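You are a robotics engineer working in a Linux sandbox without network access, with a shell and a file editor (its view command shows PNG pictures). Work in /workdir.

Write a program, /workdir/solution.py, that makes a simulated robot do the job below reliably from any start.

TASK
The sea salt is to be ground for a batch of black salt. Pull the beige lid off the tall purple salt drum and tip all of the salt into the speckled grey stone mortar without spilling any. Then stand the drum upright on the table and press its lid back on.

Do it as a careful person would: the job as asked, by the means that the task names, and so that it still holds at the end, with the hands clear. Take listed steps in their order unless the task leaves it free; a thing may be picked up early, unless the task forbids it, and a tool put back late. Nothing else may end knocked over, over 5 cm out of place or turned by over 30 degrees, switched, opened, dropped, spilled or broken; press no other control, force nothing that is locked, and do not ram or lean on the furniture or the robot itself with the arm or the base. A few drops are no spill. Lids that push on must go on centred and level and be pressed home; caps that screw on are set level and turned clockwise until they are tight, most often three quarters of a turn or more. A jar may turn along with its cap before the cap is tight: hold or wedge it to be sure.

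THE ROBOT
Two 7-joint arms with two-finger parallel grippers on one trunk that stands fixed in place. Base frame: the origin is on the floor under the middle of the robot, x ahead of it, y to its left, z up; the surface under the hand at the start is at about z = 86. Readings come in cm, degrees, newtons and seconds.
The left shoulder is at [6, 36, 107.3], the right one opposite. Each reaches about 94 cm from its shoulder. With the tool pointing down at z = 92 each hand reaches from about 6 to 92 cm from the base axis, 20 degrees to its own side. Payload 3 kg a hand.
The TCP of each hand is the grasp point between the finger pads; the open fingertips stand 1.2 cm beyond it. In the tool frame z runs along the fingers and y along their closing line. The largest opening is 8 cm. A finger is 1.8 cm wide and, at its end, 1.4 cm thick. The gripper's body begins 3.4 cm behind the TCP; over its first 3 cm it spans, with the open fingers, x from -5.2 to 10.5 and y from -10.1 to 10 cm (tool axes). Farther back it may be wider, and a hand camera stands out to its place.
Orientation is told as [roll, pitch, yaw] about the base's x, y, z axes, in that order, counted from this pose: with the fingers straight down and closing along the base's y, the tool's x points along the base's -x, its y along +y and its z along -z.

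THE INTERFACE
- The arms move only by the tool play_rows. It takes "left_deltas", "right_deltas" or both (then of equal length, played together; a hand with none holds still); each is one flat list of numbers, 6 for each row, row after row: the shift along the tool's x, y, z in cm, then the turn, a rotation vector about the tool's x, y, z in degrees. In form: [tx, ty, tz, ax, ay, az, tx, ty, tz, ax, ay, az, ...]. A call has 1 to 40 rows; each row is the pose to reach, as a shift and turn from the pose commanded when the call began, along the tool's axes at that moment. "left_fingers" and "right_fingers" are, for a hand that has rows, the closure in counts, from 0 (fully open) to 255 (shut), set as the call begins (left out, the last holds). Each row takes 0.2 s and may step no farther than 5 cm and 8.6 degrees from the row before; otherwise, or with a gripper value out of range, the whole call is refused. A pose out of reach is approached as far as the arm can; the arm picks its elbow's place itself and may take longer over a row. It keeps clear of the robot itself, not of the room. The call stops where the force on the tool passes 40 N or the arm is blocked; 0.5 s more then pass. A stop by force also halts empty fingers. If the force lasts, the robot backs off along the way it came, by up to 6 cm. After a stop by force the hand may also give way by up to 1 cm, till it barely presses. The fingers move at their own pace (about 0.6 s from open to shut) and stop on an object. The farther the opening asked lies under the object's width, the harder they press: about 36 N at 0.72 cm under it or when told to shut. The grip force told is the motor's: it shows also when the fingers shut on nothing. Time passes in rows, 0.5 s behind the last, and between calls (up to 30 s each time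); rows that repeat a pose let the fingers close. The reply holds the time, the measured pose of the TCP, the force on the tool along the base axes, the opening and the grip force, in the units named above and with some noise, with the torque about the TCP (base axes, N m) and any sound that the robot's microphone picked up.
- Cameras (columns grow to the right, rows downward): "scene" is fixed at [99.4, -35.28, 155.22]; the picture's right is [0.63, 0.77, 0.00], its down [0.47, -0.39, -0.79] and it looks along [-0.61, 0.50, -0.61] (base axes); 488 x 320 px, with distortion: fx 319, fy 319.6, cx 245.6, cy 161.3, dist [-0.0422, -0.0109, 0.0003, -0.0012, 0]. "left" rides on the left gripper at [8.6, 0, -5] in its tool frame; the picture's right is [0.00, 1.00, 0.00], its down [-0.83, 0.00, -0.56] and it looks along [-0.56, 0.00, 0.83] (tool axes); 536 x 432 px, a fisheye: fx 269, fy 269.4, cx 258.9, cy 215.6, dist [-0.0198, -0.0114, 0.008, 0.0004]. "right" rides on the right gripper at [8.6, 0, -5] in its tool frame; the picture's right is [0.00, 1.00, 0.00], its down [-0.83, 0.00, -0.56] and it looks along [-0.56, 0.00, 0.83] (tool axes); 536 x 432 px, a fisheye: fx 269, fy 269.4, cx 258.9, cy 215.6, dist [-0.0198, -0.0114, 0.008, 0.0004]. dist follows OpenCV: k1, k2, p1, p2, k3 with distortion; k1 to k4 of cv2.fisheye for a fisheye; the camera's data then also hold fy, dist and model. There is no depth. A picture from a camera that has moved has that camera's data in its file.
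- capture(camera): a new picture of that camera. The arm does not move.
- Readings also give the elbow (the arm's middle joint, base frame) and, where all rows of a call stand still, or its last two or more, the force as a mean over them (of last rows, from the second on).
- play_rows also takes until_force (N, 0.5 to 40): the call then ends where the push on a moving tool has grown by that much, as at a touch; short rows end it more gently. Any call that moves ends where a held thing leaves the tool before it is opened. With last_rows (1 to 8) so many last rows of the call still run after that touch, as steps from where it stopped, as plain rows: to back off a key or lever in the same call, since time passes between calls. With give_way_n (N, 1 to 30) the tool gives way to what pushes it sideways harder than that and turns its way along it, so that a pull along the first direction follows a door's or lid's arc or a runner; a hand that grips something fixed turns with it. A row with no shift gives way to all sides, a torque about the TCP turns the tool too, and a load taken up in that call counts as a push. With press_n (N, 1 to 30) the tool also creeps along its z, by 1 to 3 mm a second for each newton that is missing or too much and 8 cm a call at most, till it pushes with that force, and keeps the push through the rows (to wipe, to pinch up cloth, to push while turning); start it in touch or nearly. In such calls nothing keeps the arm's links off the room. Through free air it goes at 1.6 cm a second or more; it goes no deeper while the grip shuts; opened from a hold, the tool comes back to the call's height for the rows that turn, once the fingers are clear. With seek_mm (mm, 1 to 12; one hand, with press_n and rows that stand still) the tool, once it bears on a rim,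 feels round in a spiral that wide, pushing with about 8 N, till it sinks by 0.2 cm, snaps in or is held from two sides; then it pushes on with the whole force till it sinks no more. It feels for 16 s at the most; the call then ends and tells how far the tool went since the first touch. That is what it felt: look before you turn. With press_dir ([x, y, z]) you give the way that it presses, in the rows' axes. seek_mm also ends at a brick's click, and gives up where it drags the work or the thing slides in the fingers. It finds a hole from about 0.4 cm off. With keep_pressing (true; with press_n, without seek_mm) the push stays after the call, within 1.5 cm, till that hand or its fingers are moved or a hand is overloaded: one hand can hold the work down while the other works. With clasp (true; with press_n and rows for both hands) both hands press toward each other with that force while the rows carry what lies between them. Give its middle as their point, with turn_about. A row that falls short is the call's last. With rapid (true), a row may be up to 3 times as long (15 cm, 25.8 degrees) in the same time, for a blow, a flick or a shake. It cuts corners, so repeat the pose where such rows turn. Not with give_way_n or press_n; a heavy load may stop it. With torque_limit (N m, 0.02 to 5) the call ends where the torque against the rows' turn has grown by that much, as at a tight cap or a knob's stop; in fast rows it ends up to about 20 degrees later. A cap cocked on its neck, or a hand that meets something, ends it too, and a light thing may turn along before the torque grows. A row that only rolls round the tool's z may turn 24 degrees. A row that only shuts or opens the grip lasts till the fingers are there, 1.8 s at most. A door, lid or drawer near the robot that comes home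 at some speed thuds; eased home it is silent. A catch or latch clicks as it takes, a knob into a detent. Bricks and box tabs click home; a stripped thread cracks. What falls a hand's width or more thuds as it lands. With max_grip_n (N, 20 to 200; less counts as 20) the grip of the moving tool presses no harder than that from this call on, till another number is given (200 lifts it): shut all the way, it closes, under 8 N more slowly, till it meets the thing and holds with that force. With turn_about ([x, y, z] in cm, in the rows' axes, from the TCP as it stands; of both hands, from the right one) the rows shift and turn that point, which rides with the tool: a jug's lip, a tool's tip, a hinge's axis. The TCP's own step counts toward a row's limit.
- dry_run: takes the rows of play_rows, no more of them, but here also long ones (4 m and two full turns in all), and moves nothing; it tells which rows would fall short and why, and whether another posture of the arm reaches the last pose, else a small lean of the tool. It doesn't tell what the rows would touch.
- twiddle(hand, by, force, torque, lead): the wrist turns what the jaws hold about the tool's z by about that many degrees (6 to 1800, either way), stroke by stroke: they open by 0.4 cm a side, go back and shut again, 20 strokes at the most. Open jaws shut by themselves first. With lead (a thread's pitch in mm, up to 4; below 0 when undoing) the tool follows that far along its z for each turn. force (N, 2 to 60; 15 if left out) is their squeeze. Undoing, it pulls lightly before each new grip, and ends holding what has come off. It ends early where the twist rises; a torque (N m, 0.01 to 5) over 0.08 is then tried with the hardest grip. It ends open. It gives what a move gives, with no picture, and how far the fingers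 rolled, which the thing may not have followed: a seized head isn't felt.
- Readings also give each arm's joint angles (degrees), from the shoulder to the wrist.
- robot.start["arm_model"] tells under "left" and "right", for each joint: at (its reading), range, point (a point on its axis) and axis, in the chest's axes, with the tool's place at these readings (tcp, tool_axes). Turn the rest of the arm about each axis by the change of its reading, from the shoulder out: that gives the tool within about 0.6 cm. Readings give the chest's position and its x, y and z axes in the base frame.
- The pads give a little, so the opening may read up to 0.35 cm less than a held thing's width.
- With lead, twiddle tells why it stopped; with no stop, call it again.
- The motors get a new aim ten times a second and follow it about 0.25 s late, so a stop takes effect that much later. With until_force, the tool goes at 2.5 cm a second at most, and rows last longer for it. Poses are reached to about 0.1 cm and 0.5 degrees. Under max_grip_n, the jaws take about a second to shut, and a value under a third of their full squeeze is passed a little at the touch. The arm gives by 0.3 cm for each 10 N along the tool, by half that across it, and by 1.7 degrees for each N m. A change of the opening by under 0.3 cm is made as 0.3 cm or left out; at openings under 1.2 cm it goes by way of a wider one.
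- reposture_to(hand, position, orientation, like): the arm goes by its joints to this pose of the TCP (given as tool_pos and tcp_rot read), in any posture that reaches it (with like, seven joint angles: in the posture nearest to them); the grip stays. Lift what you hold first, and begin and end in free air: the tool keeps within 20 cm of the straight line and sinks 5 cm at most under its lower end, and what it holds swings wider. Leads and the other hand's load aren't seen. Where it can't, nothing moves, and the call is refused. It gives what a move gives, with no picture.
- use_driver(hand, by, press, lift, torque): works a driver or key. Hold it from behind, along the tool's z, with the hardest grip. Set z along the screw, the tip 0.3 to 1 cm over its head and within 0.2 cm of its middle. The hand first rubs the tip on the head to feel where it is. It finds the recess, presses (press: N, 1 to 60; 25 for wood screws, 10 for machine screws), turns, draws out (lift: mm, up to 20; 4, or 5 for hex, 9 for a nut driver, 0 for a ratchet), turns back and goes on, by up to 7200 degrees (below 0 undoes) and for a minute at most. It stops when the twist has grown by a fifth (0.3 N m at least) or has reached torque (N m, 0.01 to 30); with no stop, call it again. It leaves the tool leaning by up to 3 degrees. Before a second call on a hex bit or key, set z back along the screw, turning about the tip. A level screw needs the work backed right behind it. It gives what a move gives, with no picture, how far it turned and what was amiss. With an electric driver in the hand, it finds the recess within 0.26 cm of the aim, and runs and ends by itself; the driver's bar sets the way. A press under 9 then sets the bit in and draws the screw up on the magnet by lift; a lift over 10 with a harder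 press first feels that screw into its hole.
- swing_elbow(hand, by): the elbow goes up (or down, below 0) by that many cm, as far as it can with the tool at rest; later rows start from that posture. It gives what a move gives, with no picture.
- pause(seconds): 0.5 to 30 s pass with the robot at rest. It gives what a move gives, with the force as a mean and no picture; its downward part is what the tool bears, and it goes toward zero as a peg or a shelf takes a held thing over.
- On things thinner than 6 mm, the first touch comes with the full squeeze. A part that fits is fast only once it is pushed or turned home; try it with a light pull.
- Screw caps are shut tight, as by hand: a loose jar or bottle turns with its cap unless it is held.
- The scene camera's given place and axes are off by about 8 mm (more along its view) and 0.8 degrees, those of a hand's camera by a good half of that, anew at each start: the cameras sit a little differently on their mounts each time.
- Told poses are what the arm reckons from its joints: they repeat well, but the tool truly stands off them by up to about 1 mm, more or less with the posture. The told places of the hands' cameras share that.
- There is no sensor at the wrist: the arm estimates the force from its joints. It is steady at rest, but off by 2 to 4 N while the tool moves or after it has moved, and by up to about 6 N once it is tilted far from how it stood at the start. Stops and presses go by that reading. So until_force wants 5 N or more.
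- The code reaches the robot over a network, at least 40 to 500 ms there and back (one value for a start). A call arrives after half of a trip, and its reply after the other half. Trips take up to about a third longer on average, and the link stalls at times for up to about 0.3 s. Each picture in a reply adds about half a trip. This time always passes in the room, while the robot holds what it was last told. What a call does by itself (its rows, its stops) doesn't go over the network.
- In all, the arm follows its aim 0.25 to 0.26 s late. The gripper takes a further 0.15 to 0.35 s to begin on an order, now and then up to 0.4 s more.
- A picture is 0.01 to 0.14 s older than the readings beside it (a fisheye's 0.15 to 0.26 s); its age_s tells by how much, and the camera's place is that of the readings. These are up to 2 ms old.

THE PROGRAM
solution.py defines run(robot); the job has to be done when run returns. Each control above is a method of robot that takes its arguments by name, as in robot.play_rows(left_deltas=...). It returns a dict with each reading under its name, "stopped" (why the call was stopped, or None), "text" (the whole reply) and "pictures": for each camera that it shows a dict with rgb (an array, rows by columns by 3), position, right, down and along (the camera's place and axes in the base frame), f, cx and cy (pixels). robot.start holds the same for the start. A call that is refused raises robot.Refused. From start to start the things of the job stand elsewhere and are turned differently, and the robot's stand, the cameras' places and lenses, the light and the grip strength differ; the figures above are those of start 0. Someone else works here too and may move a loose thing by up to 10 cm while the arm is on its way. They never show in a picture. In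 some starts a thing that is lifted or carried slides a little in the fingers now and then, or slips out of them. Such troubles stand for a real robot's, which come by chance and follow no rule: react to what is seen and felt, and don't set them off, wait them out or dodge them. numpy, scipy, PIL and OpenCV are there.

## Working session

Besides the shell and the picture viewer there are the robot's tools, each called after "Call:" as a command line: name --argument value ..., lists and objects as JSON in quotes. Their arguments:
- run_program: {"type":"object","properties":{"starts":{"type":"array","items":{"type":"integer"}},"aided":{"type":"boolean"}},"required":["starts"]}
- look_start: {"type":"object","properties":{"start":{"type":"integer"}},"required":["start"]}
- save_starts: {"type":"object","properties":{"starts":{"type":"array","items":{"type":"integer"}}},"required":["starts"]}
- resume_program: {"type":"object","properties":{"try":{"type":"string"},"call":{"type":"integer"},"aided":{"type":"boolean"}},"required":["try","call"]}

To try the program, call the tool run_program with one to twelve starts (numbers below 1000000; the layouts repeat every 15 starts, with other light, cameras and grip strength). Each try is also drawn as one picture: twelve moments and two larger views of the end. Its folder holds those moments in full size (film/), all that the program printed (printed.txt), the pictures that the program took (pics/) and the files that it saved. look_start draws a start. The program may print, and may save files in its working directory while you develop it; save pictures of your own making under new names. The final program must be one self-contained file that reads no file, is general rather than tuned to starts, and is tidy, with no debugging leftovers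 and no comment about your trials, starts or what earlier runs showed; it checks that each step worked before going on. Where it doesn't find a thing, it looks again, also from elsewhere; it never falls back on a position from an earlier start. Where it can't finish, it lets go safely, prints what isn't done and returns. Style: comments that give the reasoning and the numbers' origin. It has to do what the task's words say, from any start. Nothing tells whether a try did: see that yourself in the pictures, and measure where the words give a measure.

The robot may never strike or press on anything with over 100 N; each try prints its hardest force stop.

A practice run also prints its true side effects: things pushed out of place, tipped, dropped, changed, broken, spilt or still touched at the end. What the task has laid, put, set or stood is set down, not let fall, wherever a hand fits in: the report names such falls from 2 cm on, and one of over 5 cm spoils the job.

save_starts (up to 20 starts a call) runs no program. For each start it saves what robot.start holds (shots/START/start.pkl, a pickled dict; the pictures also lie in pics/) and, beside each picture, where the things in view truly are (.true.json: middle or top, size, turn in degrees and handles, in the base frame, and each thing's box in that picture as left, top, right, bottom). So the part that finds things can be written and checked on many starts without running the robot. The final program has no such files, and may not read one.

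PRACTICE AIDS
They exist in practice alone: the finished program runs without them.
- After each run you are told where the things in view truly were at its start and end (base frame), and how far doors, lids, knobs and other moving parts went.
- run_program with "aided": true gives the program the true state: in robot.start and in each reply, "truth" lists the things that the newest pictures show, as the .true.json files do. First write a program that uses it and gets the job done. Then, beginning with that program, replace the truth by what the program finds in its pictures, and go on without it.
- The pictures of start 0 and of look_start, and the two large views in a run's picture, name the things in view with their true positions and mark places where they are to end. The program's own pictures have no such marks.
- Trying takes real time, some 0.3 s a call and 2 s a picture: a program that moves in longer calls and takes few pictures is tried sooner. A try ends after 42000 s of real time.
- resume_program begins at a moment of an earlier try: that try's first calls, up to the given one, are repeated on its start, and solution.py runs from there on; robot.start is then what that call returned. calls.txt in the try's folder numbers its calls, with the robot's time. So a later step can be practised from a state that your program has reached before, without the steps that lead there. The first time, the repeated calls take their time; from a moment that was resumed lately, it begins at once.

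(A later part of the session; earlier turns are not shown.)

View /workdir/v.png

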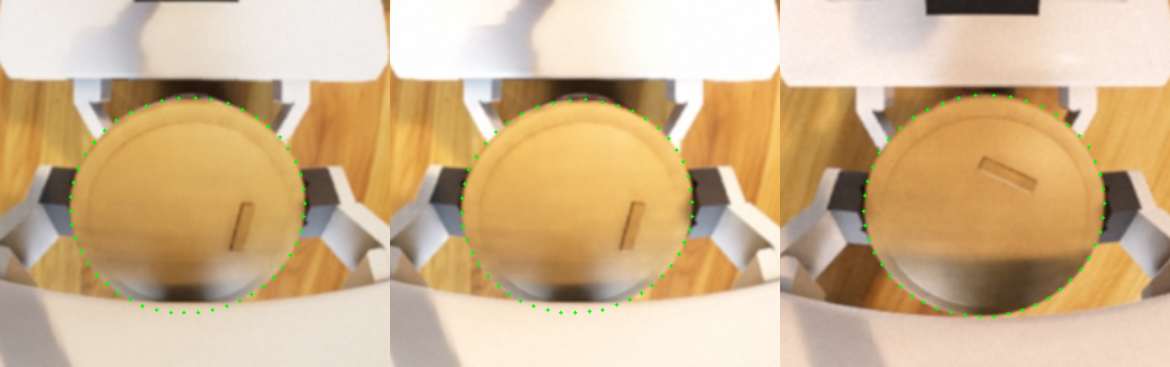

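```bash
cd /workdir && ls && wc -l src/*.py && cat build.sh && cat src/p1_head.py src/p2_arm.py
```

```text
__pycache__
a1.py
a2.py
a3.py
build.sh
c1.py
c10.py
c11.py
c12.py
c13.py
c14.py
c15.py
c16.py
c17.py
c18.py
c19.py
c2.py
c20.py
c21.py
c22.py
c23.py
c24.py
c25.py
c26.py
c27.py
c28.py
c3.py
c4.py
c5.py
c6.py
c7.py
c8.py
c9.py
ds.py
e1.py
e2.py
e3.py
e4.py
f2.py
fake.py
geo.py
kin.py
lg.py
lib.py
maps.pkl
maps2.pkl
maps2_old.pkl
mont.py
mounts.pkl
o0
o0.txt
o1
o1.txt
ov.py
ov_left.png
ov_right.png
ov_scene.png
p3_old.txt
p6_old.py
p6_v2.py
pics
runs
sc.py
shots
solution.py
solution_v2.py
src
st.py
start0
t1.py
t2.py
t3.py
v.png
v1.py
v2.py
v3.py
xlib.py
   13 src/dev_e5.py
   33 src/dev_inj.py
   88 src/dev_job1.py
   51 src/dev_log.py
   12 src/dev_t.py
  113 src/p1_head.py
  227 src/p2_arm.py
  288 src/p3_plan.py
  118 src/p4a_view.py
   74 src/p4b_fit.py
  176 src/p4c_find.py
   52 src/p4d_hand.py
   82 src/p5_robot.py
  503 src/p6_job.py
 1830 total
#!/bin/sh
cd /workdir/src && cat p1_head.py p2_arm.py p3_plan.py p4a_view.py p4b_fit.py p4c_find.py p4d_hand.py p5_robot.py p6_job.py "$@" > ../solution.py && python3 -m py_compile ../solution.py && wc -l ../solution.py
"""Pull the lid off the salt drum, tip the salt into the mortar, and shut the drum again.

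The left hand holds the drum from the side and pours; the right hand takes the lid from
the opposite side and keeps it until it goes back on.  Every move near the table is first
tried on a model of the arm, against a map of the table made from this start's pictures.
Lengths are in cm, angles in degrees, forces in N, all in the base frame unless said.
"""
import warnings
from collections import namedtuple
from functools import partial

import cv2
import numpy as np
from scipy import ndimage
from scipy.spatial.transform import Rotation

# Sizes of the things of the job, as measured on them.
TABLE_Z = 86.0
DRUM_RADIUS, DRUM_HEIGHT = 3.23, 13.6
MOUTH_RADIUS = 3.05
LID_RADIUS, LID_THICKNESS = 3.42, 0.7
LID_EDGE = (3.35, 13.25)   # the lid's lower edge when it is home: radius, height over the drum's foot
GOLD_RING = (12.65, 12.88)     # printed on the wall, between these heights
LID_MIDDLE = 13.6          # of the lid's rim, over the drum's foot, when it is home
LID_TOP = 13.9
MORTAR_RADIUS, MORTAR_HEIGHT = 6.7, 9.0
MORTAR_PROFILE = ((0, 4.3), (2.5, 5.3), (3.7, 6), (5, 6.4), (6.5, 6.6), (8, 6.7), (8.7, 6.5), (9, 6.2))   # height, radius

UP = np.array([0.0, 0.0, 1.0])
OPEN, SHUT = 0, 255


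class Trouble(Exception):
    """The job can't go on; the message says why."""


# ---------------------------------------------------------------------------- poses

# A place p and axes R (as columns); both may carry leading axes for many poses at once.
Pose = namedtuple("Pose", "p R")
TOOL_AT_REST = np.diag([-1.0, 1.0, -1.0])   # the tool's axes at roll = pitch = yaw = 0


def about_z(angle):
    c, s = np.cos(np.radians(angle)), np.sin(np.radians(angle))
    R = np.zeros(np.shape(angle) + (3, 3))
    R[..., 0, 0], R[..., 0, 1], R[..., 1, 0], R[..., 1, 1], R[..., 2, 2] = c, -s, s, c, 1
    return R


def about_y(angle):
    c, s = np.cos(np.radians(angle)), np.sin(np.radians(angle))
    R = np.zeros(np.shape(angle) + (3, 3))
    R[..., 0, 0], R[..., 0, 2], R[..., 2, 0], R[..., 2, 2], R[..., 1, 1] = c, s, -s, c, 1
    return R


def inverse(R):
    return np.swapaxes(R, -1, -2)


def turned(R, v):
    return (R @ np.asarray(v, float)[..., None])[..., 0]


def to_turn(R):
    """Rotation vector, in degrees."""
    return Rotation.from_matrix(R).as_rotvec(degrees=True)


def from_turn(turn):
    return Rotation.from_rotvec(turn, degrees=True).as_matrix()


def aim(heading, dip=0.0):
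    """Tool axes with the fingers along a heading, dipped below level, and the camera on top."""
    return about_z(heading) @ about_y(np.asarray(dip) + 90.0) @ about_z(180.0)


def heading_of(R):
    """The heading that aim() was given: the closing line stays level, so it tells."""
    return np.degrees(np.arctan2(R[..., 0, 1], -R[..., 1, 1]))


def level(heading):
    return about_z(heading)[..., 0]


def on_table(xy, height=0.0):
    xy = np.asarray(xy, float)[..., :2]
    return np.concatenate([xy, np.zeros_like(xy[..., :1])], -1) + np.multiply.outer(TABLE_Z + np.asarray(height), UP)


def shifted(pose, by):
    return Pose(pose.p + by, pose.R)


def pick(pose, index):
    return Pose(pose.p[index], pose.R[index])


def way(*corners, step=3.0, turn=6.0):
    """Poses along straight legs from the first corner (left out) to the last."""
    poses = []
    for a, b in zip(corners, corners[1:]):
        rotation = to_turn(b.R @ inverse(a.R))
        count = max(1, int(np.ceil(max(np.linalg.norm(b.p - a.p, axis=-1).max() / step,
                                       np.linalg.norm(rotation, axis=-1).max() / turn))))
        poses += [Pose(a.p + (b.p - a.p) * share, from_turn(rotation * share) @ a.R)
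                  for share in np.arange(1, count + 1) / count]
    return poses


# ---------------------------------------------------------------------------- the arms

# The right arm, with the link lengths and ranges of robot.start["arm_model"].  The left
# arm at the same joint readings is its mirror image.
SHOULDER = np.array([6.0, -36.0, 107.3])
UPPER_ARM = np.array([8.25, 0.0, 31.6])
FOREARM = np.array([-8.25, 0.0, 38.4])
WRIST_TO_TCP = np.array([-8.8, 0.0, 20.7])
JOINT_LOW = np.array([-164.0, -99, -164, 6, -164, -33, -209])
JOINT_HIGH = np.array([164.0, 99, 164, 174, 164, 179, 119])
STRETCHED = np.degrees(np.arctan2(8.25, 31.6) + np.arctan2(8.25, 38.4))   # elbow, at full reach
MIRROR = np.array([1.0, -1.0, 1.0])

# Balls that cover the arm: joint (from 0), place in that joint's frame, radius.  The hand's
# follow the outline given for the gripper; the others are fitted to pictures of the arm.
BALLS = np.array(
    [(1, 0, 0, 12, 6.5), (2, 0, 0, 20, 6.5), (2, 4, 0, 26, 6.5),                      # upper arm
     (3, 0, 0, 0, 6.5), (3, 0, 5, 0, 5.7), (3, 0, -5, 0, 5.7),                        # elbow
     (3, -8.25, 0, 8, 6), (3, -8.25, 0, 14, 5.8), (4, 0, 0, -21, 5.7),                # forearm
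     (4, 0, 4.5, -16, 4.6), (4, 0, 7.5, -11, 3.8), (4, 0, 8.5, -6, 4),
     (4, 0, 8.2, 0, 5), (4, 0, 3, 0, 5), (4, 0, -0.8, 0, 5), (5, -4, 0, -1, 4.6),     # wrist
     (5, -8.8, 0, -4, 4.7), (5, -8.8, 0, 1, 4.7), (5, -8.8, 0, 5.5, 4.7),
     (6, 0, 0, -13, 4.5), (6, 0, -5, -12.3, 3.6), (6, 0, -7.5, -12.3, 2.8),           # flange
     (6, 0, 7, -11.5, 1.8),
     (6, -4, 0, -6.7, 2.2), (6, 9.3, 0, -6.5, 1.9), (6, 6, 0, -8.3, 1)]               # cameras
    + [(6, 0, y, -5.5, 2.4) for y in np.linspace(-8, 8, 7)]                           # gripper
    + [(6, 0, y, -8.3, 3.1) for y in np.linspace(-7.4, 7.4, 6)]
    + [(6, 0, y, z, 1.5) for y, z in ((4.7, 0), (-4.7, 0), (5.6, -2), (-5.6, -2))])   # fingers
BALL_RADII = BALLS[:, 4]


def as_right(hand, pose):
    """Mirrors a pose of the left hand into one of the right hand, and back."""
    return Pose(pose.p * MIRROR, pose.R * np.outer(MIRROR, MIRROR)) if hand == "left" else pose


def joint_frames(q):
    """Origins and axes of the right arm's seven joints; the last origin is the TCP."""
    q = np.asarray(q, float)
    axes = [about_z(q[..., 0])]
    for k in range(1, 7):
        axes.append(axes[-1] @ (about_y if k % 2 else about_z)(q[..., k]))
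    elbow = SHOULDER + axes[2] @ UPPER_ARM
    wrist = elbow + axes[3] @ FOREARM
    shoulder = np.broadcast_to(SHOULDER, elbow.shape)
    origins = [shoulder, shoulder, shoulder, elbow, wrist, wrist, wrist + axes[5] @ WRIST_TO_TCP]
    return np.stack(origins, -2), np.stack(axes, -3)


def tool_pose(hand, q):
    origins, axes = joint_frames(q)
    return as_right(hand, Pose(origins[..., 6, :], axes[..., 6, :, :]))


def arm_balls(hand, q):
    origins, axes = joint_frames(q)
    joint = BALLS[:, 0].astype(int)
    centres = origins[..., joint, :] + turned(axes[..., joint, :, :], BALLS[:, 1:4])
    return centres * MIRROR if hand == "left" else centres


def arm_as_obstacle(hand, q, with_lid=False):
    """Rows of centre and radius."""
    balls = np.c_[arm_balls(hand, q), BALL_RADII]
    return np.vstack([balls, np.r_[tool_pose(hand, q).p, LID_RADIUS + 1.0]]) if with_lid else balls


def joint_room(q):
    """Degrees left to the nearest joint limit, or to an all but stretched elbow."""
    return np.minimum(np.minimum(q - JOINT_LOW, JOINT_HIGH - q).min(-1), q[..., 3] - STRETCHED)


def postures(hand, pose, spacing=4.0):
    """All postures that reach a pose, with the last joint sampled at this spacing."""
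    pose = as_right(hand, pose)
    q7 = np.arange(JOINT_LOW[6] + spacing / 2, JOINT_HIGH[6], spacing)
    R6 = pose.R @ about_z(-q7)
    wrist = pose.p - SHOULDER - R6 @ WRIST_TO_TCP
    # The wrist's distance fixes the elbow; its direction, seen from the forearm and from
    # the hand, fixes joints 5 and 6; the shoulder makes up the rest.
    a, b = np.linalg.norm(UPPER_ARM), np.linalg.norm(FOREARM)
    bend = ((wrist ** 2).sum(-1) - a * a - b * b) / (2 * a * b)
    q4 = np.degrees(np.arccos(np.clip(bend, -1, 1))) + STRETCHED
    from_arm, from_hand = about_y(-q4) @ UPPER_ARM + FOREARM, turned(inverse(R6), wrist)
    sine = -from_hand[:, 1] / from_arm[:, 0]
    exists = (np.abs(bend) < 1) & (np.abs(sine) <= 1)
    roll = np.degrees(np.arcsin(np.clip(sine, -1, 1)))
    found = []
    for q5 in (roll, (360 - roll) % 360 - 180):
        q6 = np.degrees(np.arctan2(from_arm[:, 0] * np.cos(np.radians(q5)), from_arm[:, 2])
                        - np.arctan2(from_hand[:, 0], from_hand[:, 2]))
        q6 = (q6 + 100) % 360 - 100
        R3 = R6 @ about_y(-q6) @ about_z(-q5) @ about_y(-q4)
        for sign in (1, -1):
            q1 = np.degrees(np.arctan2(sign * R3[:, 1, 2], sign * R3[:, 0, 2]))
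            q2 = sign * np.degrees(np.arccos(np.clip(R3[:, 2, 2], -1, 1)))
            q3 = np.degrees(np.arctan2(sign * R3[:, 2, 1], -sign * R3[:, 2, 0]))
            found.append(np.c_[q1, q2, q3, q4, q5, q6, q7][exists])
    found = np.vstack(found)
    # Postures with the shoulder or the upper arm turned backwards are long to get into.
    return found[(joint_room(found) > 0) & (np.abs(found[:, 0]) < 100) & (np.abs(found[:, 2]) < 110)]


def follow(hand, q, poses):
    """The postures that play_rows goes through: it takes the least joint motion each time.

    q holds one first posture for each candidate.  Gives the postures (candidate, pose,
    joint) and, for each candidate, the least tool motion that a joint motion gives on the
    way (m or rad for each rad): near a singularity, or out of reach, that goes to 0.
    """
    q, path, ease = np.array(q, float), [], np.ones(len(q))
    for pose in poses:
        goal = as_right(hand, pose)
        for share in (0.5, 1.0, 1.0):
            origins, axes = joint_frames(q)
            spin = np.stack([axes[:, k, :, 1 if k % 2 else 2] for k in range(7)], 1)
            jacobian_t = np.concatenate([np.cross(spin, origins[:, 6:] - origins) / 100, spin], -1)
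            error = np.concatenate([(goal.p - origins[:, 6]) / 100,
                                    np.radians(to_turn(goal.R @ inverse(axes[:, 6])))], -1)
            damped = inverse(jacobian_t) @ jacobian_t + 1e-6 * np.eye(6)
            q = q + share * np.degrees((jacobian_t @ np.linalg.solve(damped, error[..., None]))[..., 0])
        ease = np.minimum(ease, np.sqrt(np.linalg.eigvalsh(damped)[:, 0])) * (np.linalg.norm(error, axis=-1) < 0.02)
        path.append(q)
    return np.stack(path, 1), ease


# ---------------------------------------------------------------------------- clearance

# The part of the room that is mapped, in cells of 1 cm: all that the hands can get near.
MAP_X, MAP_Y, MAP_Z = np.arange(25.0, 116), np.arange(-60.0, 81), TABLE_Z + np.arange(0.0, 45)


class Room:
    """Distances to the table, the mapped clutter, upright cylinders and the other arm."""

    def __init__(self, clutter, cylinders=(), balls=()):
        self.clutter, self.cylinders, self.balls = clutter, tuple(cylinders), balls

    def with_cylinder(self, xy, radius, height):
        """A thing whose place isn't known (None) is in the clutter, if it is there at all."""
        return self if xy is None else Room(self.clutter, self.cylinders + ((xy, radius, height),), self.balls)

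    def with_drum(self, xy):
        return self.with_cylinder(xy, LID_RADIUS, LID_TOP)

    def with_arm(self, hand, q, with_lid=False):
        return Room(self.clutter, self.cylinders, arm_as_obstacle(hand, q, with_lid))

    def gap(self, centres, radii, table=True):
        """Least clearance of balls; their last axis is taken together."""
        cell = np.moveaxis(centres - [MAP_X[0], MAP_Y[0], MAP_Z[0]], -1, 0)
        gap = ndimage.map_coordinates(self.clutter, cell, order=1, mode="constant", cval=50.0)
        if table:
            gap = np.minimum(gap, centres[..., 2] - TABLE_Z)
        for xy, radius, height in self.cylinders:
            beside = np.linalg.norm(centres[..., :2] - xy, axis=-1) - radius
            above = centres[..., 2] - TABLE_Z - height
            gap = np.minimum(gap, np.hypot(np.maximum(beside, 0), np.maximum(above, 0))
                             + np.minimum(np.maximum(beside, above), 0))
        squares = (centres ** 2).sum(-1)
        for ball in self.balls:
            gap = np.minimum(gap, np.sqrt(np.abs(squares - 2 * centres @ ball[:3] + ball[:3] @ ball[:3])) - ball[3])
        return (gap - radii).min(-1)


def drum_outline(grip):
    """Points on the drum's foot, waist and mouth, in the frame of the hand that has it."""
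    ring = DRUM_RADIUS * level(np.arange(0, 360, 30))
    points = np.vstack([ring + UP * height for height in np.linspace(0, DRUM_HEIGHT, 5)])
    return grip.p + points @ grip.R.T


# A move is acceptable from the least figures on, and no better beyond the ample ones.
# 0.7 cm is over twice the error of a place seen from near by, and the balls are generous.
LEAST_GAP, AMPLE_GAP = 0.7, 1.8
LEAST_JOINT_ROOM, AMPLE_JOINT_ROOM = 5.0, 20.0
LEAST_EASE, AMPLE_EASE = 0.03, 0.11       # 0.2 at best; near a singularity the elbow's way can't be foretold


def rate(hand, q, poses, room, load=None):
    """Merit (0 to 1, or -inf) of going through poses from each posture, and the last postures.

    load holds points on a held thing, in the tool's frame, for all or for each candidate.
    """
    path, ease = follow(hand, q, poses)
    joints = joint_room(path).min(1)
    sound = (ease > LEAST_EASE) & (joints > LEAST_JOINT_ROOM)
    gap = np.zeros(len(path))
    for part in np.array_split(np.flatnonzero(sound), 1 + sound.sum() // 200):
        if len(part):
            gap[part] = room.gap(arm_balls(hand, path[part]), BALL_RADII).min(1)
        if len(part) and load is not None:
            tool = tool_pose(hand, path[part])
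            held = np.broadcast_to(load, (len(path),) + load.shape[-2:])[part, None]
            points = tool.p[:, :, None] + held @ inverse(tool.R)
            gap[part] = np.minimum(gap[part], room.gap(points, 0.0, table=False).min(1))
    merit = (np.minimum(gap / AMPLE_GAP, 1) * np.interp(joints, (0, AMPLE_JOINT_ROOM), (0.5, 1))
             * np.minimum(ease / AMPLE_EASE, 1))
    return np.where(sound & (gap > LEAST_GAP), merit, -np.inf), path[:, -1]


# Detours half way along a swing.  Leaning the shoulder back mostly raises the hand over
# what is in between; where it doesn't, one of many scattered ones will.
DETOURS = (np.outer((0, -12, -24, -40), (0, 1, 0, 0, 0, 0, 0)), np.random.default_rng(0).normal(0, 18, (80, 7)))


def plan_swing(hand, start, goal, room):
    """Postures by which the arm gets to another one in free air, or None."""
    share, found = np.linspace(0, 1, 21)[:, None, None], None
    for detours in DETOURS:
        half_way = (start + goal) / 2 + detours
        ways = np.concatenate([start + (half_way - start) * share, half_way + (goal - half_way) * share[1:]])
        gaps = room.gap(arm_balls(hand, ways), BALL_RADII)
        # The ends are as tight as they are; between them 5 cm are wanted, as the way is less sure.
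        merit = np.minimum(np.minimum(gaps[4:-4].min(0), gaps.min(0) + 2), 5.0) - 0.01 * np.abs(detours).max(1)
        merit[(gaps[1:].min(0) < min(LEAST_GAP, gaps[0, 0])) | (joint_room(half_way) < LEAST_JOINT_ROOM)] = -np.inf
        best = np.argmax(merit)
        if merit[best] > (-np.inf if found is None else found[0]):
            found = merit[best], [start, half_way[best], goal] if detours[best].any() else [start, goal]
        if merit[best] > 2.5:
            break
    if found is None:
        return None
    # In legs of 40 degrees at most, the arm can't stray far from the way that was checked.
    return [q for a, b in zip(found[1], found[1][1:]) for q in np.linspace(a, b, int(np.abs(b - a).max() // 40) + 2)[1:]]
```

```bash
cd /workdir && cat src/p6_job.py
```

```text
# ---------------------------------------------------------------------------- the job

# Places, headings and dips from which the hands' cameras see the table from four sides.
# Each hand rests at its first, out of the other's way and with the table in view.
LOOKOUTS = {"left": (((64, 24, 124), -65, 55), ((83, 27, 119), -60, 42)),
            "right": (((48, -26, 126), 55, 30), ((62, -10, 126), 90, 55))}
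# Each new round of the job looks from somewhat else.
LOOKOUT_SHIFTS = ((0, 0, 0), (4, 6, 2), (-4, -5, -2), (3, -6, 3), (-3, 5, 0), (2, 2, -3))
# Where to try setting a thing down: at its place, then ever farther round it.
SPARE_PLACES = [np.zeros(3)] + [distance * level(angle) for distance in (8, 14, 20) for angle in range(0, 360, 45)]

CLEAR = 0.33       # outlines that are there have a clearness of 0.5 or more, others about 0.2
IN_PLACE = 1.2     # three times the error of a place seen from the lookouts
TOUCH = 10.0       # well over the 2 to 6 N by which the force is told wrongly
SOFT_TOUCH = 6.0   # for setting down; as it may be a false alarm, a picture has to bear it out
MOST_POURS = 3     # one should do; what is left after three is stuck


def apart(a, b):
    return np.linalg.norm(a[:2] - b[:2])


class Job:
    """The steps of the job, and what is known of the things so far."""

    def __init__(self, robot):
        self.body = Body(robot)
        self.clutter = np.zeros((len(MAP_X), len(MAP_Y), 1)) + MAP_Z - TABLE_Z - TALLEST
        self.table = self.drum = self.mortar = self.station = None
        self.rests = {}                         # the postures at the first lookouts
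        self.ways_out = {hand: [] for hand in HANDS}        # by which each hand gets clear of its work
        self.holder = self.grip = None          # the hand that has the drum, and how it sits there
        self.landing = self.tipping = None      # while it is in the air: where it is to stand, and its pour
        self.lid_grip = None                    # how the lid sits in the right hand, while that has it
        self.lid_way = []                       # by which the lid has left the drum
        self.lid_on, self.shut, self.emptied, self.pours = True, True, False, 0
        self.mounts = {hand: np.zeros(6) for hand in HANDS}
        self.table_views, self.first_views = [], [self.view(hand, robot.start["pictures"][hand]) for hand in HANDS]

    def holds_lid(self, hand="right"):
        return hand == "right" and self.lid_grip is not None

    # ------------------------------------------------------------------------ seeing

    def view(self, hand, picture, at_lid=False):
        """What the arms hide doesn't count; nor what the held lid hides, unless the look is at it or just past it."""
        balls = [arm_as_obstacle(arm, self.body.joints(arm), self.holds_lid(arm) and not at_lid) for arm in HANDS]
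        return View(hand, picture, np.vstack(balls), self.mounts[hand])

    def look(self, hand, at_lid=False):
        return self.view(hand, self.body.picture(hand), at_lid)

    def survey(self, shift):
        """Finds the drum and the mortar, and maps what else stands on the table; gives the views."""
        self.drum = self.mortar = self.station = None
        self.clutter = np.minimum(self.clutter, MAP_Z - TABLE_Z - LID_TOP)      # till found, they may be anywhere
        views, self.first_views = self.first_views, []
        for hand, number in (("right", 0), ("left", 1), ("left", 0), ("right", 1)):
            place, heading, dip = LOOKOUTS[hand][number]
            self.swing_to(hand, Pose(np.add(place, shift), aim(heading, dip)))
            views.append(self.look(hand))
            if number == 0:
                self.rests[hand] = self.body.joints(hand)
        self.swing("right", self.rests["right"])
        self.table_views += views
        calibrate(self.table_views, self.mounts)
        drum = locate(views, drum_likeness, partial(drum_edges, lid_on=self.lid_on))
        mortar, known = locate(views, mortar_likeness, mortar_edges), []
        if drum.likeness > 0.3 and drum.clearness > CLEAR:
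            self.drum = drum.xy
            known.append(np.vstack([arc(upright(self.drum), LID_RADIUS, height) for height in (0.0, LID_TOP)]))
        if mortar.likeness > 0.5 and mortar.clearness > 0.55:
            self.mortar = mortar.xy
            known.append(mortar_rings(upright(self.mortar)))
        self.clutter, self.table = map_table(views, known)
        if self.drum is None or self.mortar is None:
            raise Trouble(f"no {'salt drum' if self.drum is None else 'mortar'} is seen standing on the table")
        self.lid_on = self.shut or not self.holds_lid() and has_lid(views, self.drum)
        return views

    def find_again(self, name, xy, edges_of, views):
        """Corrects a thing's place on the table by new pictures."""
        thing, clear = fit(upright(xy), lambda pose: [edge for view in views for edge in edges_of(view, pose)],
                           shifts((1, 0, 0), (0, 1, 0)))
        if clear < CLEAR or apart(thing.p, xy) > IN_PLACE:
            raise Trouble(f"the {name} isn't where it was")
        return thing.p[:2]

    def find_drum(self, views):
        self.drum = self.find_again("drum", self.drum, partial(drum_edges, lid_on=self.lid_on), views)

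    def find_mortar(self, views):
        """The mortar's place by new pictures, or None; anyone may have moved it by 10 cm."""
        mortar = locate(views, mortar_likeness, mortar_edges, near=self.mortar)
        return mortar.xy if mortar.likeness > 0.4 and mortar.clearness > CLEAR else None

    def check_grip(self):
        """Measures how the drum sits in the hand, since it may have slid; gives that picture."""
        view = self.look(self.holder)
        if not self.body.holds(self.holder):
            raise Trouble("the drum has slipped out of the hand")
        grip, clear = measure_grip(view, self.body.pose(self.holder), self.grip, self.lid_on)
        if clear > CLEAR:
            self.grip = grip
        return view

    # ------------------------------------------------------------------------ getting about

    def room(self, hand=None):
        """What is in the way, but for the drum; for one hand, the other arm is too."""
        room = Room(self.clutter).with_cylinder(self.mortar, MORTAR_RADIUS, MORTAR_HEIGHT)
        return room if hand is None else room.with_arm(other(hand), self.body.joints(other(hand)), self.holds_lid(other(hand)))

    def legs_to(self, hand, goal):
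        """A clear way to a posture, straight or by the hand's rest; None if there is none."""
        room, start = self.room(hand).with_drum(self.drum), self.body.joints(hand)
        legs = plan_swing(hand, start, goal, room)
        if legs is None and hand in self.rests:
            halves = plan_swing(hand, start, self.rests[hand], room), plan_swing(hand, self.rests[hand], goal, room)
            legs = None if None in halves else halves[0] + halves[1]
        return legs

    def swing(self, hand, *goals):
        """Goes to the first of some postures to which there is a clear way."""
        for goal in goals:
            legs = self.legs_to(hand, goal)
            if legs is not None:
                return self.body.swing(hand, legs)
        raise Trouble(f"there is no clear way for the {hand} arm")

    def swing_to(self, hand, pose):
        """The same for a pose: roomy postures near the resting or the present one come first."""
        q = postures(hand, pose)
        near = self.rests.get(hand, self.body.joints(hand))
        cost = np.linalg.norm(q - near, axis=1) + 10 * np.maximum(AMPLE_JOINT_ROOM - joint_room(q), 0)
        self.swing(hand, *q[np.argsort(cost)[:30:3]])

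    def is_clear(self, hand, corners, load):
        """Whether a hand has room to take what it holds by these corners."""
        room = self.room(hand) if hand == self.holder else self.room(hand).with_drum(self.drum)
        return rate(hand, self.body.joints(hand)[None], way(self.body.commanded[hand], *corners), room, load)[0][0] > 0

    def feel_along(self, hand, *corners, **steps):
        """A move through air that was free when last seen."""
        if self.body.move(hand, *corners, until_force=TOUCH, **steps):
            raise Trouble(f"the {hand} hand met something on its way")

    def withdraw(self, hand):
        """Takes the hand up and away.  It lets go first, but not of the lid, nor of a drum in the air."""
        corners, self.ways_out[hand] = self.ways_out[hand], []
        if corners:
            if not self.holds_lid(hand):
                self.body.set_fingers(hand, OPEN)
                self.holder = None if self.holder == hand else self.holder
            self.body.move(hand, *corners)

    # ------------------------------------------------------------------------ the drum

    def grasp(self, hand, grip, heading, hover):
        """Takes hold of the standing drum, with a new look at each stage of the way."""
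        def corners():
            return grasp_corners(holding(grip, on_table(self.drum), about_z(heading)))

        self.swing(hand, hover)
        views = [self.look(arm) for arm in HANDS]
        self.find_drum(views)
        mortar = self.find_mortar(views)        # the arm may hide it; then the way down is felt
        if mortar is not None and apart(mortar, self.mortar) > IN_PLACE:
            raise Trouble("the mortar isn't where it was")
        self.ways_out[hand] = [corners()[0]]
        self.feel_along(hand, *corners()[:2])
        self.find_drum([self.look(hand)])
        self.ways_out[hand] = corners()[1::-1]
        self.body.move(hand, *corners()[1:], step=1.0)
        self.close_on_drum(hand, grip)

    def close_on_drum(self, hand, grip):
        self.body.set_fingers(hand, SHUT)
        if not self.body.holds(hand):
            raise Trouble("the fingers missed the drum")
        self.holder, self.grip = hand, grip

    def lift_drum(self, heading, height):
        self.landing, self.ways_out[self.holder] = (self.drum, heading, height), []
        self.body.move(self.holder, raised(self.body.commanded[self.holder], self.grip, height), step=1.0)
        self.check_grip()

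    def lower_drum(self, xy, heading, height):
        """Lowers the drum till the table bears it; tells whether it does, or else goes up again."""
        def over(height):
            return holding(self.grip, on_table(xy, height), about_z(heading))

        hand = self.holder
        self.body.move(hand, over(height), step=2.0)
        self.check_grip()
        self.body.move(hand, over(height), over(min(height, 3.5)), until_force=TOUCH)
        for _ in range(3):        # the drum may slide on the way, and the force told may jump
            touched = self.body.move(hand, over(-1.0), step=0.3, until_force=SOFT_TOUCH)
            self.check_grip()
            foot = held(self.body.pose(hand), self.grip).p
            if touched and foot[2] < TABLE_Z + 0.6:
                self.drum, self.landing = foot[:2], None
                self.ways_out[hand] = grasp_corners(self.body.commanded[hand])[1::-1]
                return True
        self.body.move(hand, over(height))
        return False

    def stand_drum(self):
        """Rights the drum and stands it at its place, or near by if something has been put there."""
        if self.landing is None:
            return
        hand, (xy, heading, height) = self.holder, self.landing
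        if self.tipping is not None:
            tilt = np.degrees(np.arccos(np.clip(held(self.body.commanded[hand], self.tipping[0]).R[2, 2], -1, 1)))
            self.body.move(hand, *pour_way(self.tipping, tilt, 0.0), step=2.0)
            self.tipping = None
        if self.lower_drum(xy, heading, height):
            return
        for spot in on_table(xy) + SPARE_PLACES[1:]:
            corners = [holding(self.grip, spot + lift * UP, about_z(heading)) for lift in (height, 0.0)]
            is_free = inside(self.table, spot) > 6 and self.is_clear(hand, corners, drum_outline(self.grip))
            if is_free and self.lower_drum(spot, heading, height):
                break
        raise Trouble("the drum's place on the table isn't free")

    def regrasp(self):
        """Lets the standing drum settle and takes it as planned, however it had slid in the hand."""
        self.body.set_fingers("left", OPEN)
        corners = grasp_corners(holding(self.station.grip, on_table(self.drum), about_z(self.station.heading)))
        self.ways_out["left"] = corners[1::-1]
        self.body.move("left", corners[2], step=0.5)
        self.close_on_drum("left", self.station.grip)

    def stations(self, room):
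        stations = plan_stations(self.drum, self.mortar, room, self.table)
        if not stations:
            raise Trouble("there is no place on the table from which the arms can pour")
        return stations

    def fetch_drum(self, stations):
        fetch = plan_fetch(self.drum, stations, {hand: self.room(hand) for hand in HANDS if not self.holds_lid(hand)},
                           lambda hand, q: self.legs_to(hand, q) is not None)
        if fetch is None:
            raise Trouble("no hand has room to take the drum")
        self.station = fetch.station
        self.grasp(fetch.hand, fetch.grip, fetch.heading, fetch.hover)
        self.lift_drum(fetch.heading, fetch.lift)
        self.feel_along(fetch.hand, *(holding(self.grip, on_table(xy, fetch.lift), about_z(heading)) for xy, heading
                                      in ((self.drum, fetch.heading), (self.station.xy, fetch.last_heading))))
        self.landing = (self.station.xy, fetch.last_heading, fetch.lift)
        self.stand_drum()
        self.withdraw(fetch.hand)
        if fetch.hand == "right":
            self.swing("right", self.rests["right"])

    def take_drum(self):
        """Ends with the drum in the left hand, standing where it can be opened, poured and shut."""
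        stations = self.stations(self.room())
        self.station = stations[0]
        if not np.allclose(self.station.xy, self.drum):
            self.fetch_drum(stations)
        self.grasp("left", self.station.grip, self.station.heading, self.station.left)

    # ------------------------------------------------------------------------ the lid

    def lid_corners(self):
        return lid_corners(lid_pose(self.drum, self.station.heading))

    def close_on_lid(self, middle):
        self.body.set_fingers("right", SHUT)
        if not self.body.holds("right"):
            raise Trouble("the fingers missed the lid")
        self.lid_grip = in_hand(self.body.commanded["right"], Pose(middle, np.eye(3)))

    def pull_lid(self):
        corners = self.lid_corners()
        self.ways_out["right"] = [corners.away, corners.high]
        self.body.move("right", corners.high, corners.away, corners.off)
        self.ways_out["right"] = [corners.off, corners.away, corners.high]
        self.body.move("right", corners.seated, step=1.0)
        self.close_on_lid(on_table(self.drum, LID_MIDDLE))
        self.lid_on = self.shut = False
        self.body.move("right", corners.off, step=0.3)
        # Had the drum come up with its lid, the other hand would hold this move back.
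        if self.body.move("right", corners.peek, step=0.5, until_force=TOUCH):
            self.lid_grip, self.lid_on = None, True
            self.body.move("right", corners.off, corners.seated, step=0.3)
            raise Trouble("the lid doesn't come off")

    def take_lid(self):
        """Ends with the lid in the right hand, on the way by which it leaves the held drum."""
        corners = self.lid_corners()
        self.swing("right", self.station.right)
        self.lid_way = [corners.away, corners.high] if self.holds_lid() else []
        if not self.holds_lid():
            self.pull_lid()

    def peek(self):
        """Looks past the held lid into the drum, to see if salt is left; gives the drum's pose in that picture."""
        self.body.move("right", *self.lid_way[::-1], self.lid_corners().peek)
        self.lid_way = []
        view = self.look("right", at_lid=True)
        if not self.body.holds("right"):
            raise Trouble("the lid has slipped out of the hand")
        drum, clear = fit(upright(self.drum), partial(top_edges, view, lid_on=False), shifts(*np.diag([1.5, 1.5, 0.5])))
        if clear < CLEAR:
            raise Trouble("the drum's open mouth isn't seen")
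        self.emptied = self.pours > 0 and salt_share(view, drum) < 0.01
        return drum

    def press_lid(self, drum):
        """Sets the lid on the mouth and presses till it snaps home, or with 28 N; tells whether it did."""
        def seat(height):       # drum and lid are seen by one camera, so its errors cancel
            R = levelled(self.lid_corners().seated.R, self.lid_grip)
            return Pose(drum.p + (LID_MIDDLE + height) * UP - R @ self.lid_grip.p, R)

        self.body.move("right", seat(LID_PULL), seat(1.8), step=1.5)
        grip, clear = measure_lid(self.look("right", at_lid=True), self.body.pose("right"), self.lid_grip)
        if clear > CLEAR:         # it may have slid
            self.lid_grip = grip
        self.body.move("right", seat(1.8), seat(1.0), step=0.5)
        self.body.heard, unloaded = "", self.body.force("right")[2]
        for height in np.arange(0.6, -2.0, -0.15):        # each step adds 6 N at most
            self.body.move("right", seat(height), step=0.3)
            if "snap" in self.body.heard or self.body.force("right")[2] - unloaded > 28.0:
                break
        self.body.move("right", seat(0.0), step=0.3)
        return "snap" in self.body.heard

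    def shut_drum(self):
        corners = self.lid_corners()
        for tries_left in (2, 1, 0):
            self.shut = self.press_lid(self.peek())
            if self.shut or not tries_left:
                break
            self.body.move("right", shifted(self.body.commanded["right"], LID_PULL * UP), step=0.3)
        self.lid_on, self.lid_grip = True, None
        self.ways_out["right"] = [corners.off, corners.away, corners.high]
        if not self.shut:
            raise Trouble("the lid doesn't snap home")

    def pick_up_lid(self, views):
        """Takes up a lid that has fallen on the table."""
        lid = locate(views, lid_likeness, lying_lid_edges)
        if lid.likeness < 0.35 or lid.clearness < 0.65:       # the palest staves have 0.6 of both at most
            raise Trouble("the lid is seen neither on the drum nor on the table")
        grasp = self.plan_pick_up(lid.xy)
        if grasp is None and apart(lid.xy, self.drum) < LID_AWAY:
            self.fetch_drum(self.stations(self.room().with_cylinder(lid.xy, LID_AWAY, LID_THICKNESS)))
            self.swing("left", self.rests["left"])
            grasp = self.plan_pick_up(lid.xy)
        if grasp is None:
            raise Trouble("the hand has no room to pick up the lid")
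        self.swing("right", grasp.hover)
        xy = lid.xy
        for stage in (1, 2):
            xy = self.find_again("lid", xy, lying_lid_edges, [self.look("right")])
            corners = grasp_corners(holding(grasp.grip, on_table(xy), about_z(grasp.heading)))
            self.ways_out["right"] = corners[stage - 1::-1]
            self.feel_along("right", *corners[stage - 1:stage + 1])
        self.ways_out["right"] = corners[::-1]
        self.feel_along("right", Pose(on_table(xy, TABLE_PINCH), corners[2].R), step=0.3)
        self.close_on_lid(on_table(xy, LID_THICKNESS / 2))
        self.withdraw("right")
        self.swing("right", self.rests["right"])

    def plan_pick_up(self, xy):
        options = grasps("right", TABLE_GRIPS, xy, self.room("right").with_drum(self.drum))
        return next((grasp for grasp in options if self.legs_to("right", grasp.hover) is not None), None)

    def lay_lid_down(self):
        """Where the job can't be finished, a lid still in the hand goes on a bare spot of the table."""
        if not self.holds_lid():
            return
        now = self.body.commanded["right"]
        R = levelled(aim(heading_of(now.R), LID_DIP), self.lid_grip)
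        for spot in now.p + SPARE_PLACES:
            over, low = Pose(spot, R), Pose(on_table(spot, OVER_TABLE), R)
            if inside(self.table, spot) > 6 and self.is_clear("right", [over, low], lid_outline(R)):
                self.feel_along("right", over, low)
                self.body.move("right", shifted(low, -2.0 * UP), step=0.3, until_force=SOFT_TOUCH)
                self.lid_grip, self.ways_out["right"] = None, [over]
                return
        raise Trouble("there is no room to lay the lid down")

    # ------------------------------------------------------------------------ the salt

    def sits_well(self):
        """Whether the drum is still amid the pads, and held within 2 cm of where it was taken."""
        return depth_of(self.grip) < PADS_END - 0.15 and np.linalg.norm(self.grip.p - self.station.grip.p) < 2.0

    def aim_pour(self, tilt):
        """Looks at the grip and the mortar once more, and aims the rest of the pour by them.

        Tells whether the drum still sits well enough in the hand to be tipped farther.
        """
        view = self.check_grip()
        if not self.sits_well():
            return False
        tool = self.body.pose("left")
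        view.depth[outline_mask(view, tool.p + drum_outline(self.grip) @ tool.R.T, 8)] = 0
        mortar = self.find_mortar([view])
        if mortar is None:
            raise Trouble("the mortar isn't under the drum")
        self.mortar = mortar
        tipping = (self.grip, mortar, *self.tipping[2:])
        if not self.is_clear("left", pour_way(tipping, tilt, POUR_END), drum_outline(self.grip)):
            raise Trouble("the mortar now stands where this pour can't reach it")
        self.tipping = tipping
        return True

    def pour(self):
        """Tips the drum over the mortar; breaks off, before any salt runs, if it has slid too far."""
        corners = self.lid_corners()
        number, plan = plan_wait(self.body.joints("left"), self.body.joints("right"), corners,
                                 self.grip, self.mortar, self.room(), enough=0.6)
        if plan.merit <= 0:
            raise Trouble("there is no clear way to pour")
        self.lid_way = waiting_ways(corners)[number]
        self.body.move("right", *self.lid_way)
        self.lift_drum(self.station.heading, CARRY_LIFTS[1])
        if not self.sits_well():
            return
        self.tipping = (self.grip, self.mortar, plan.heading, plan.skew)
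        self.body.move("left", *pour_way(self.tipping, 0.0, POUR_LOOK), step=2.0)
        if not self.aim_pour(POUR_LOOK):
            return
        self.body.move("left", *pour_way(self.tipping, POUR_LOOK, POUR_SLOW, spacing=2.0), step=1.5)
        if not self.aim_pour(POUR_SLOW):
            return
        # At 5 degrees a second the salt creeps to the lip and doesn't shoot or bounce out.
        self.body.move("left", *pour_way(self.tipping, POUR_SLOW, POUR_END, spacing=1.0), step=1.0)
        self.body.pause(1.5)
        self.pours += 1

    def may_pour(self):
        return not self.emptied and self.pours < MOST_POURS

    def empty_drum(self):
        """Pours, and stands the drum again, till its bottom is seen to be bare."""
        for _ in range(2 * MOST_POURS):
            self.peek()
            if not self.may_pour():
                return
            self.pour()
            self.stand_drum()
            self.regrasp()
        raise Trouble("the drum slides too much to be poured")

    # ------------------------------------------------------------------------ rounds

    def do_round(self, shift):
        """Does what is left of the job, from a new look at the table."""
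        views = self.survey(shift)
        if self.may_pour() or not self.shut:
            if not self.lid_on and not self.holds_lid():
                self.pick_up_lid(views)
            self.take_drum()
            self.take_lid()
            self.empty_drum()
            self.shut_drum()
            self.withdraw("right")
            self.withdraw("left")
        self.find_drum([self.look(hand) for hand in HANDS])

    def take_stock(self):
        """Forgets what has slipped out of a hand; the next round looks for it."""
        hand = self.holder
        if hand is not None and not self.body.holds(hand):
            now = self.body.commanded[hand]
            self.ways_out[hand] = [now] if self.tipping else grasp_corners(now)[1::-1]
            self.holder = self.landing = self.tipping = None
        if self.holds_lid():      # wherever that hand is, it is clear of the drum at twice its height
            now = self.body.commanded["right"]
            self.ways_out["right"] = [shifted(now, max(TABLE_Z + 2 * LID_TOP - now.p[2], 0.0) * UP)]
            self.lid_grip = self.lid_grip if self.body.holds("right") else None

    def put_in_order(self, for_good):
        """After a trouble: stands the drum and takes the hands away; for good, without the lid."""
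        steps = [self.stand_drum] * 2 + [partial(self.withdraw, hand) for hand in ("right", "left")]
        for step in steps + [self.lay_lid_down, partial(self.withdraw, "right")] * for_good:
            try:
                self.take_stock()
                step()
            except Trouble as trouble:
                print(f"Trouble: {trouble}.")


def run(robot):
    job, stands = Job(robot), False
    for shift in LOOKOUT_SHIFTS:
        try:
            job.do_round(shift)
            stands = True
            break
        except Trouble as trouble:
            print(f"Trouble: {trouble}.")
        job.put_in_order(for_good=shift == LOOKOUT_SHIFTS[-1])
        if job.landing is not None:       # the drum can't be set down, and mustn't be dropped
            break
    undone = [step for step, done in (("all the salt tipped into the mortar", job.emptied), ("the lid pressed home", job.shut),
                                      ("the drum seen to stand upright", stands)) if not done]
    print("Not done: " + "; ".join(undone) + "." if undone else "The salt is in the mortar, and the drum stands shut.")
```

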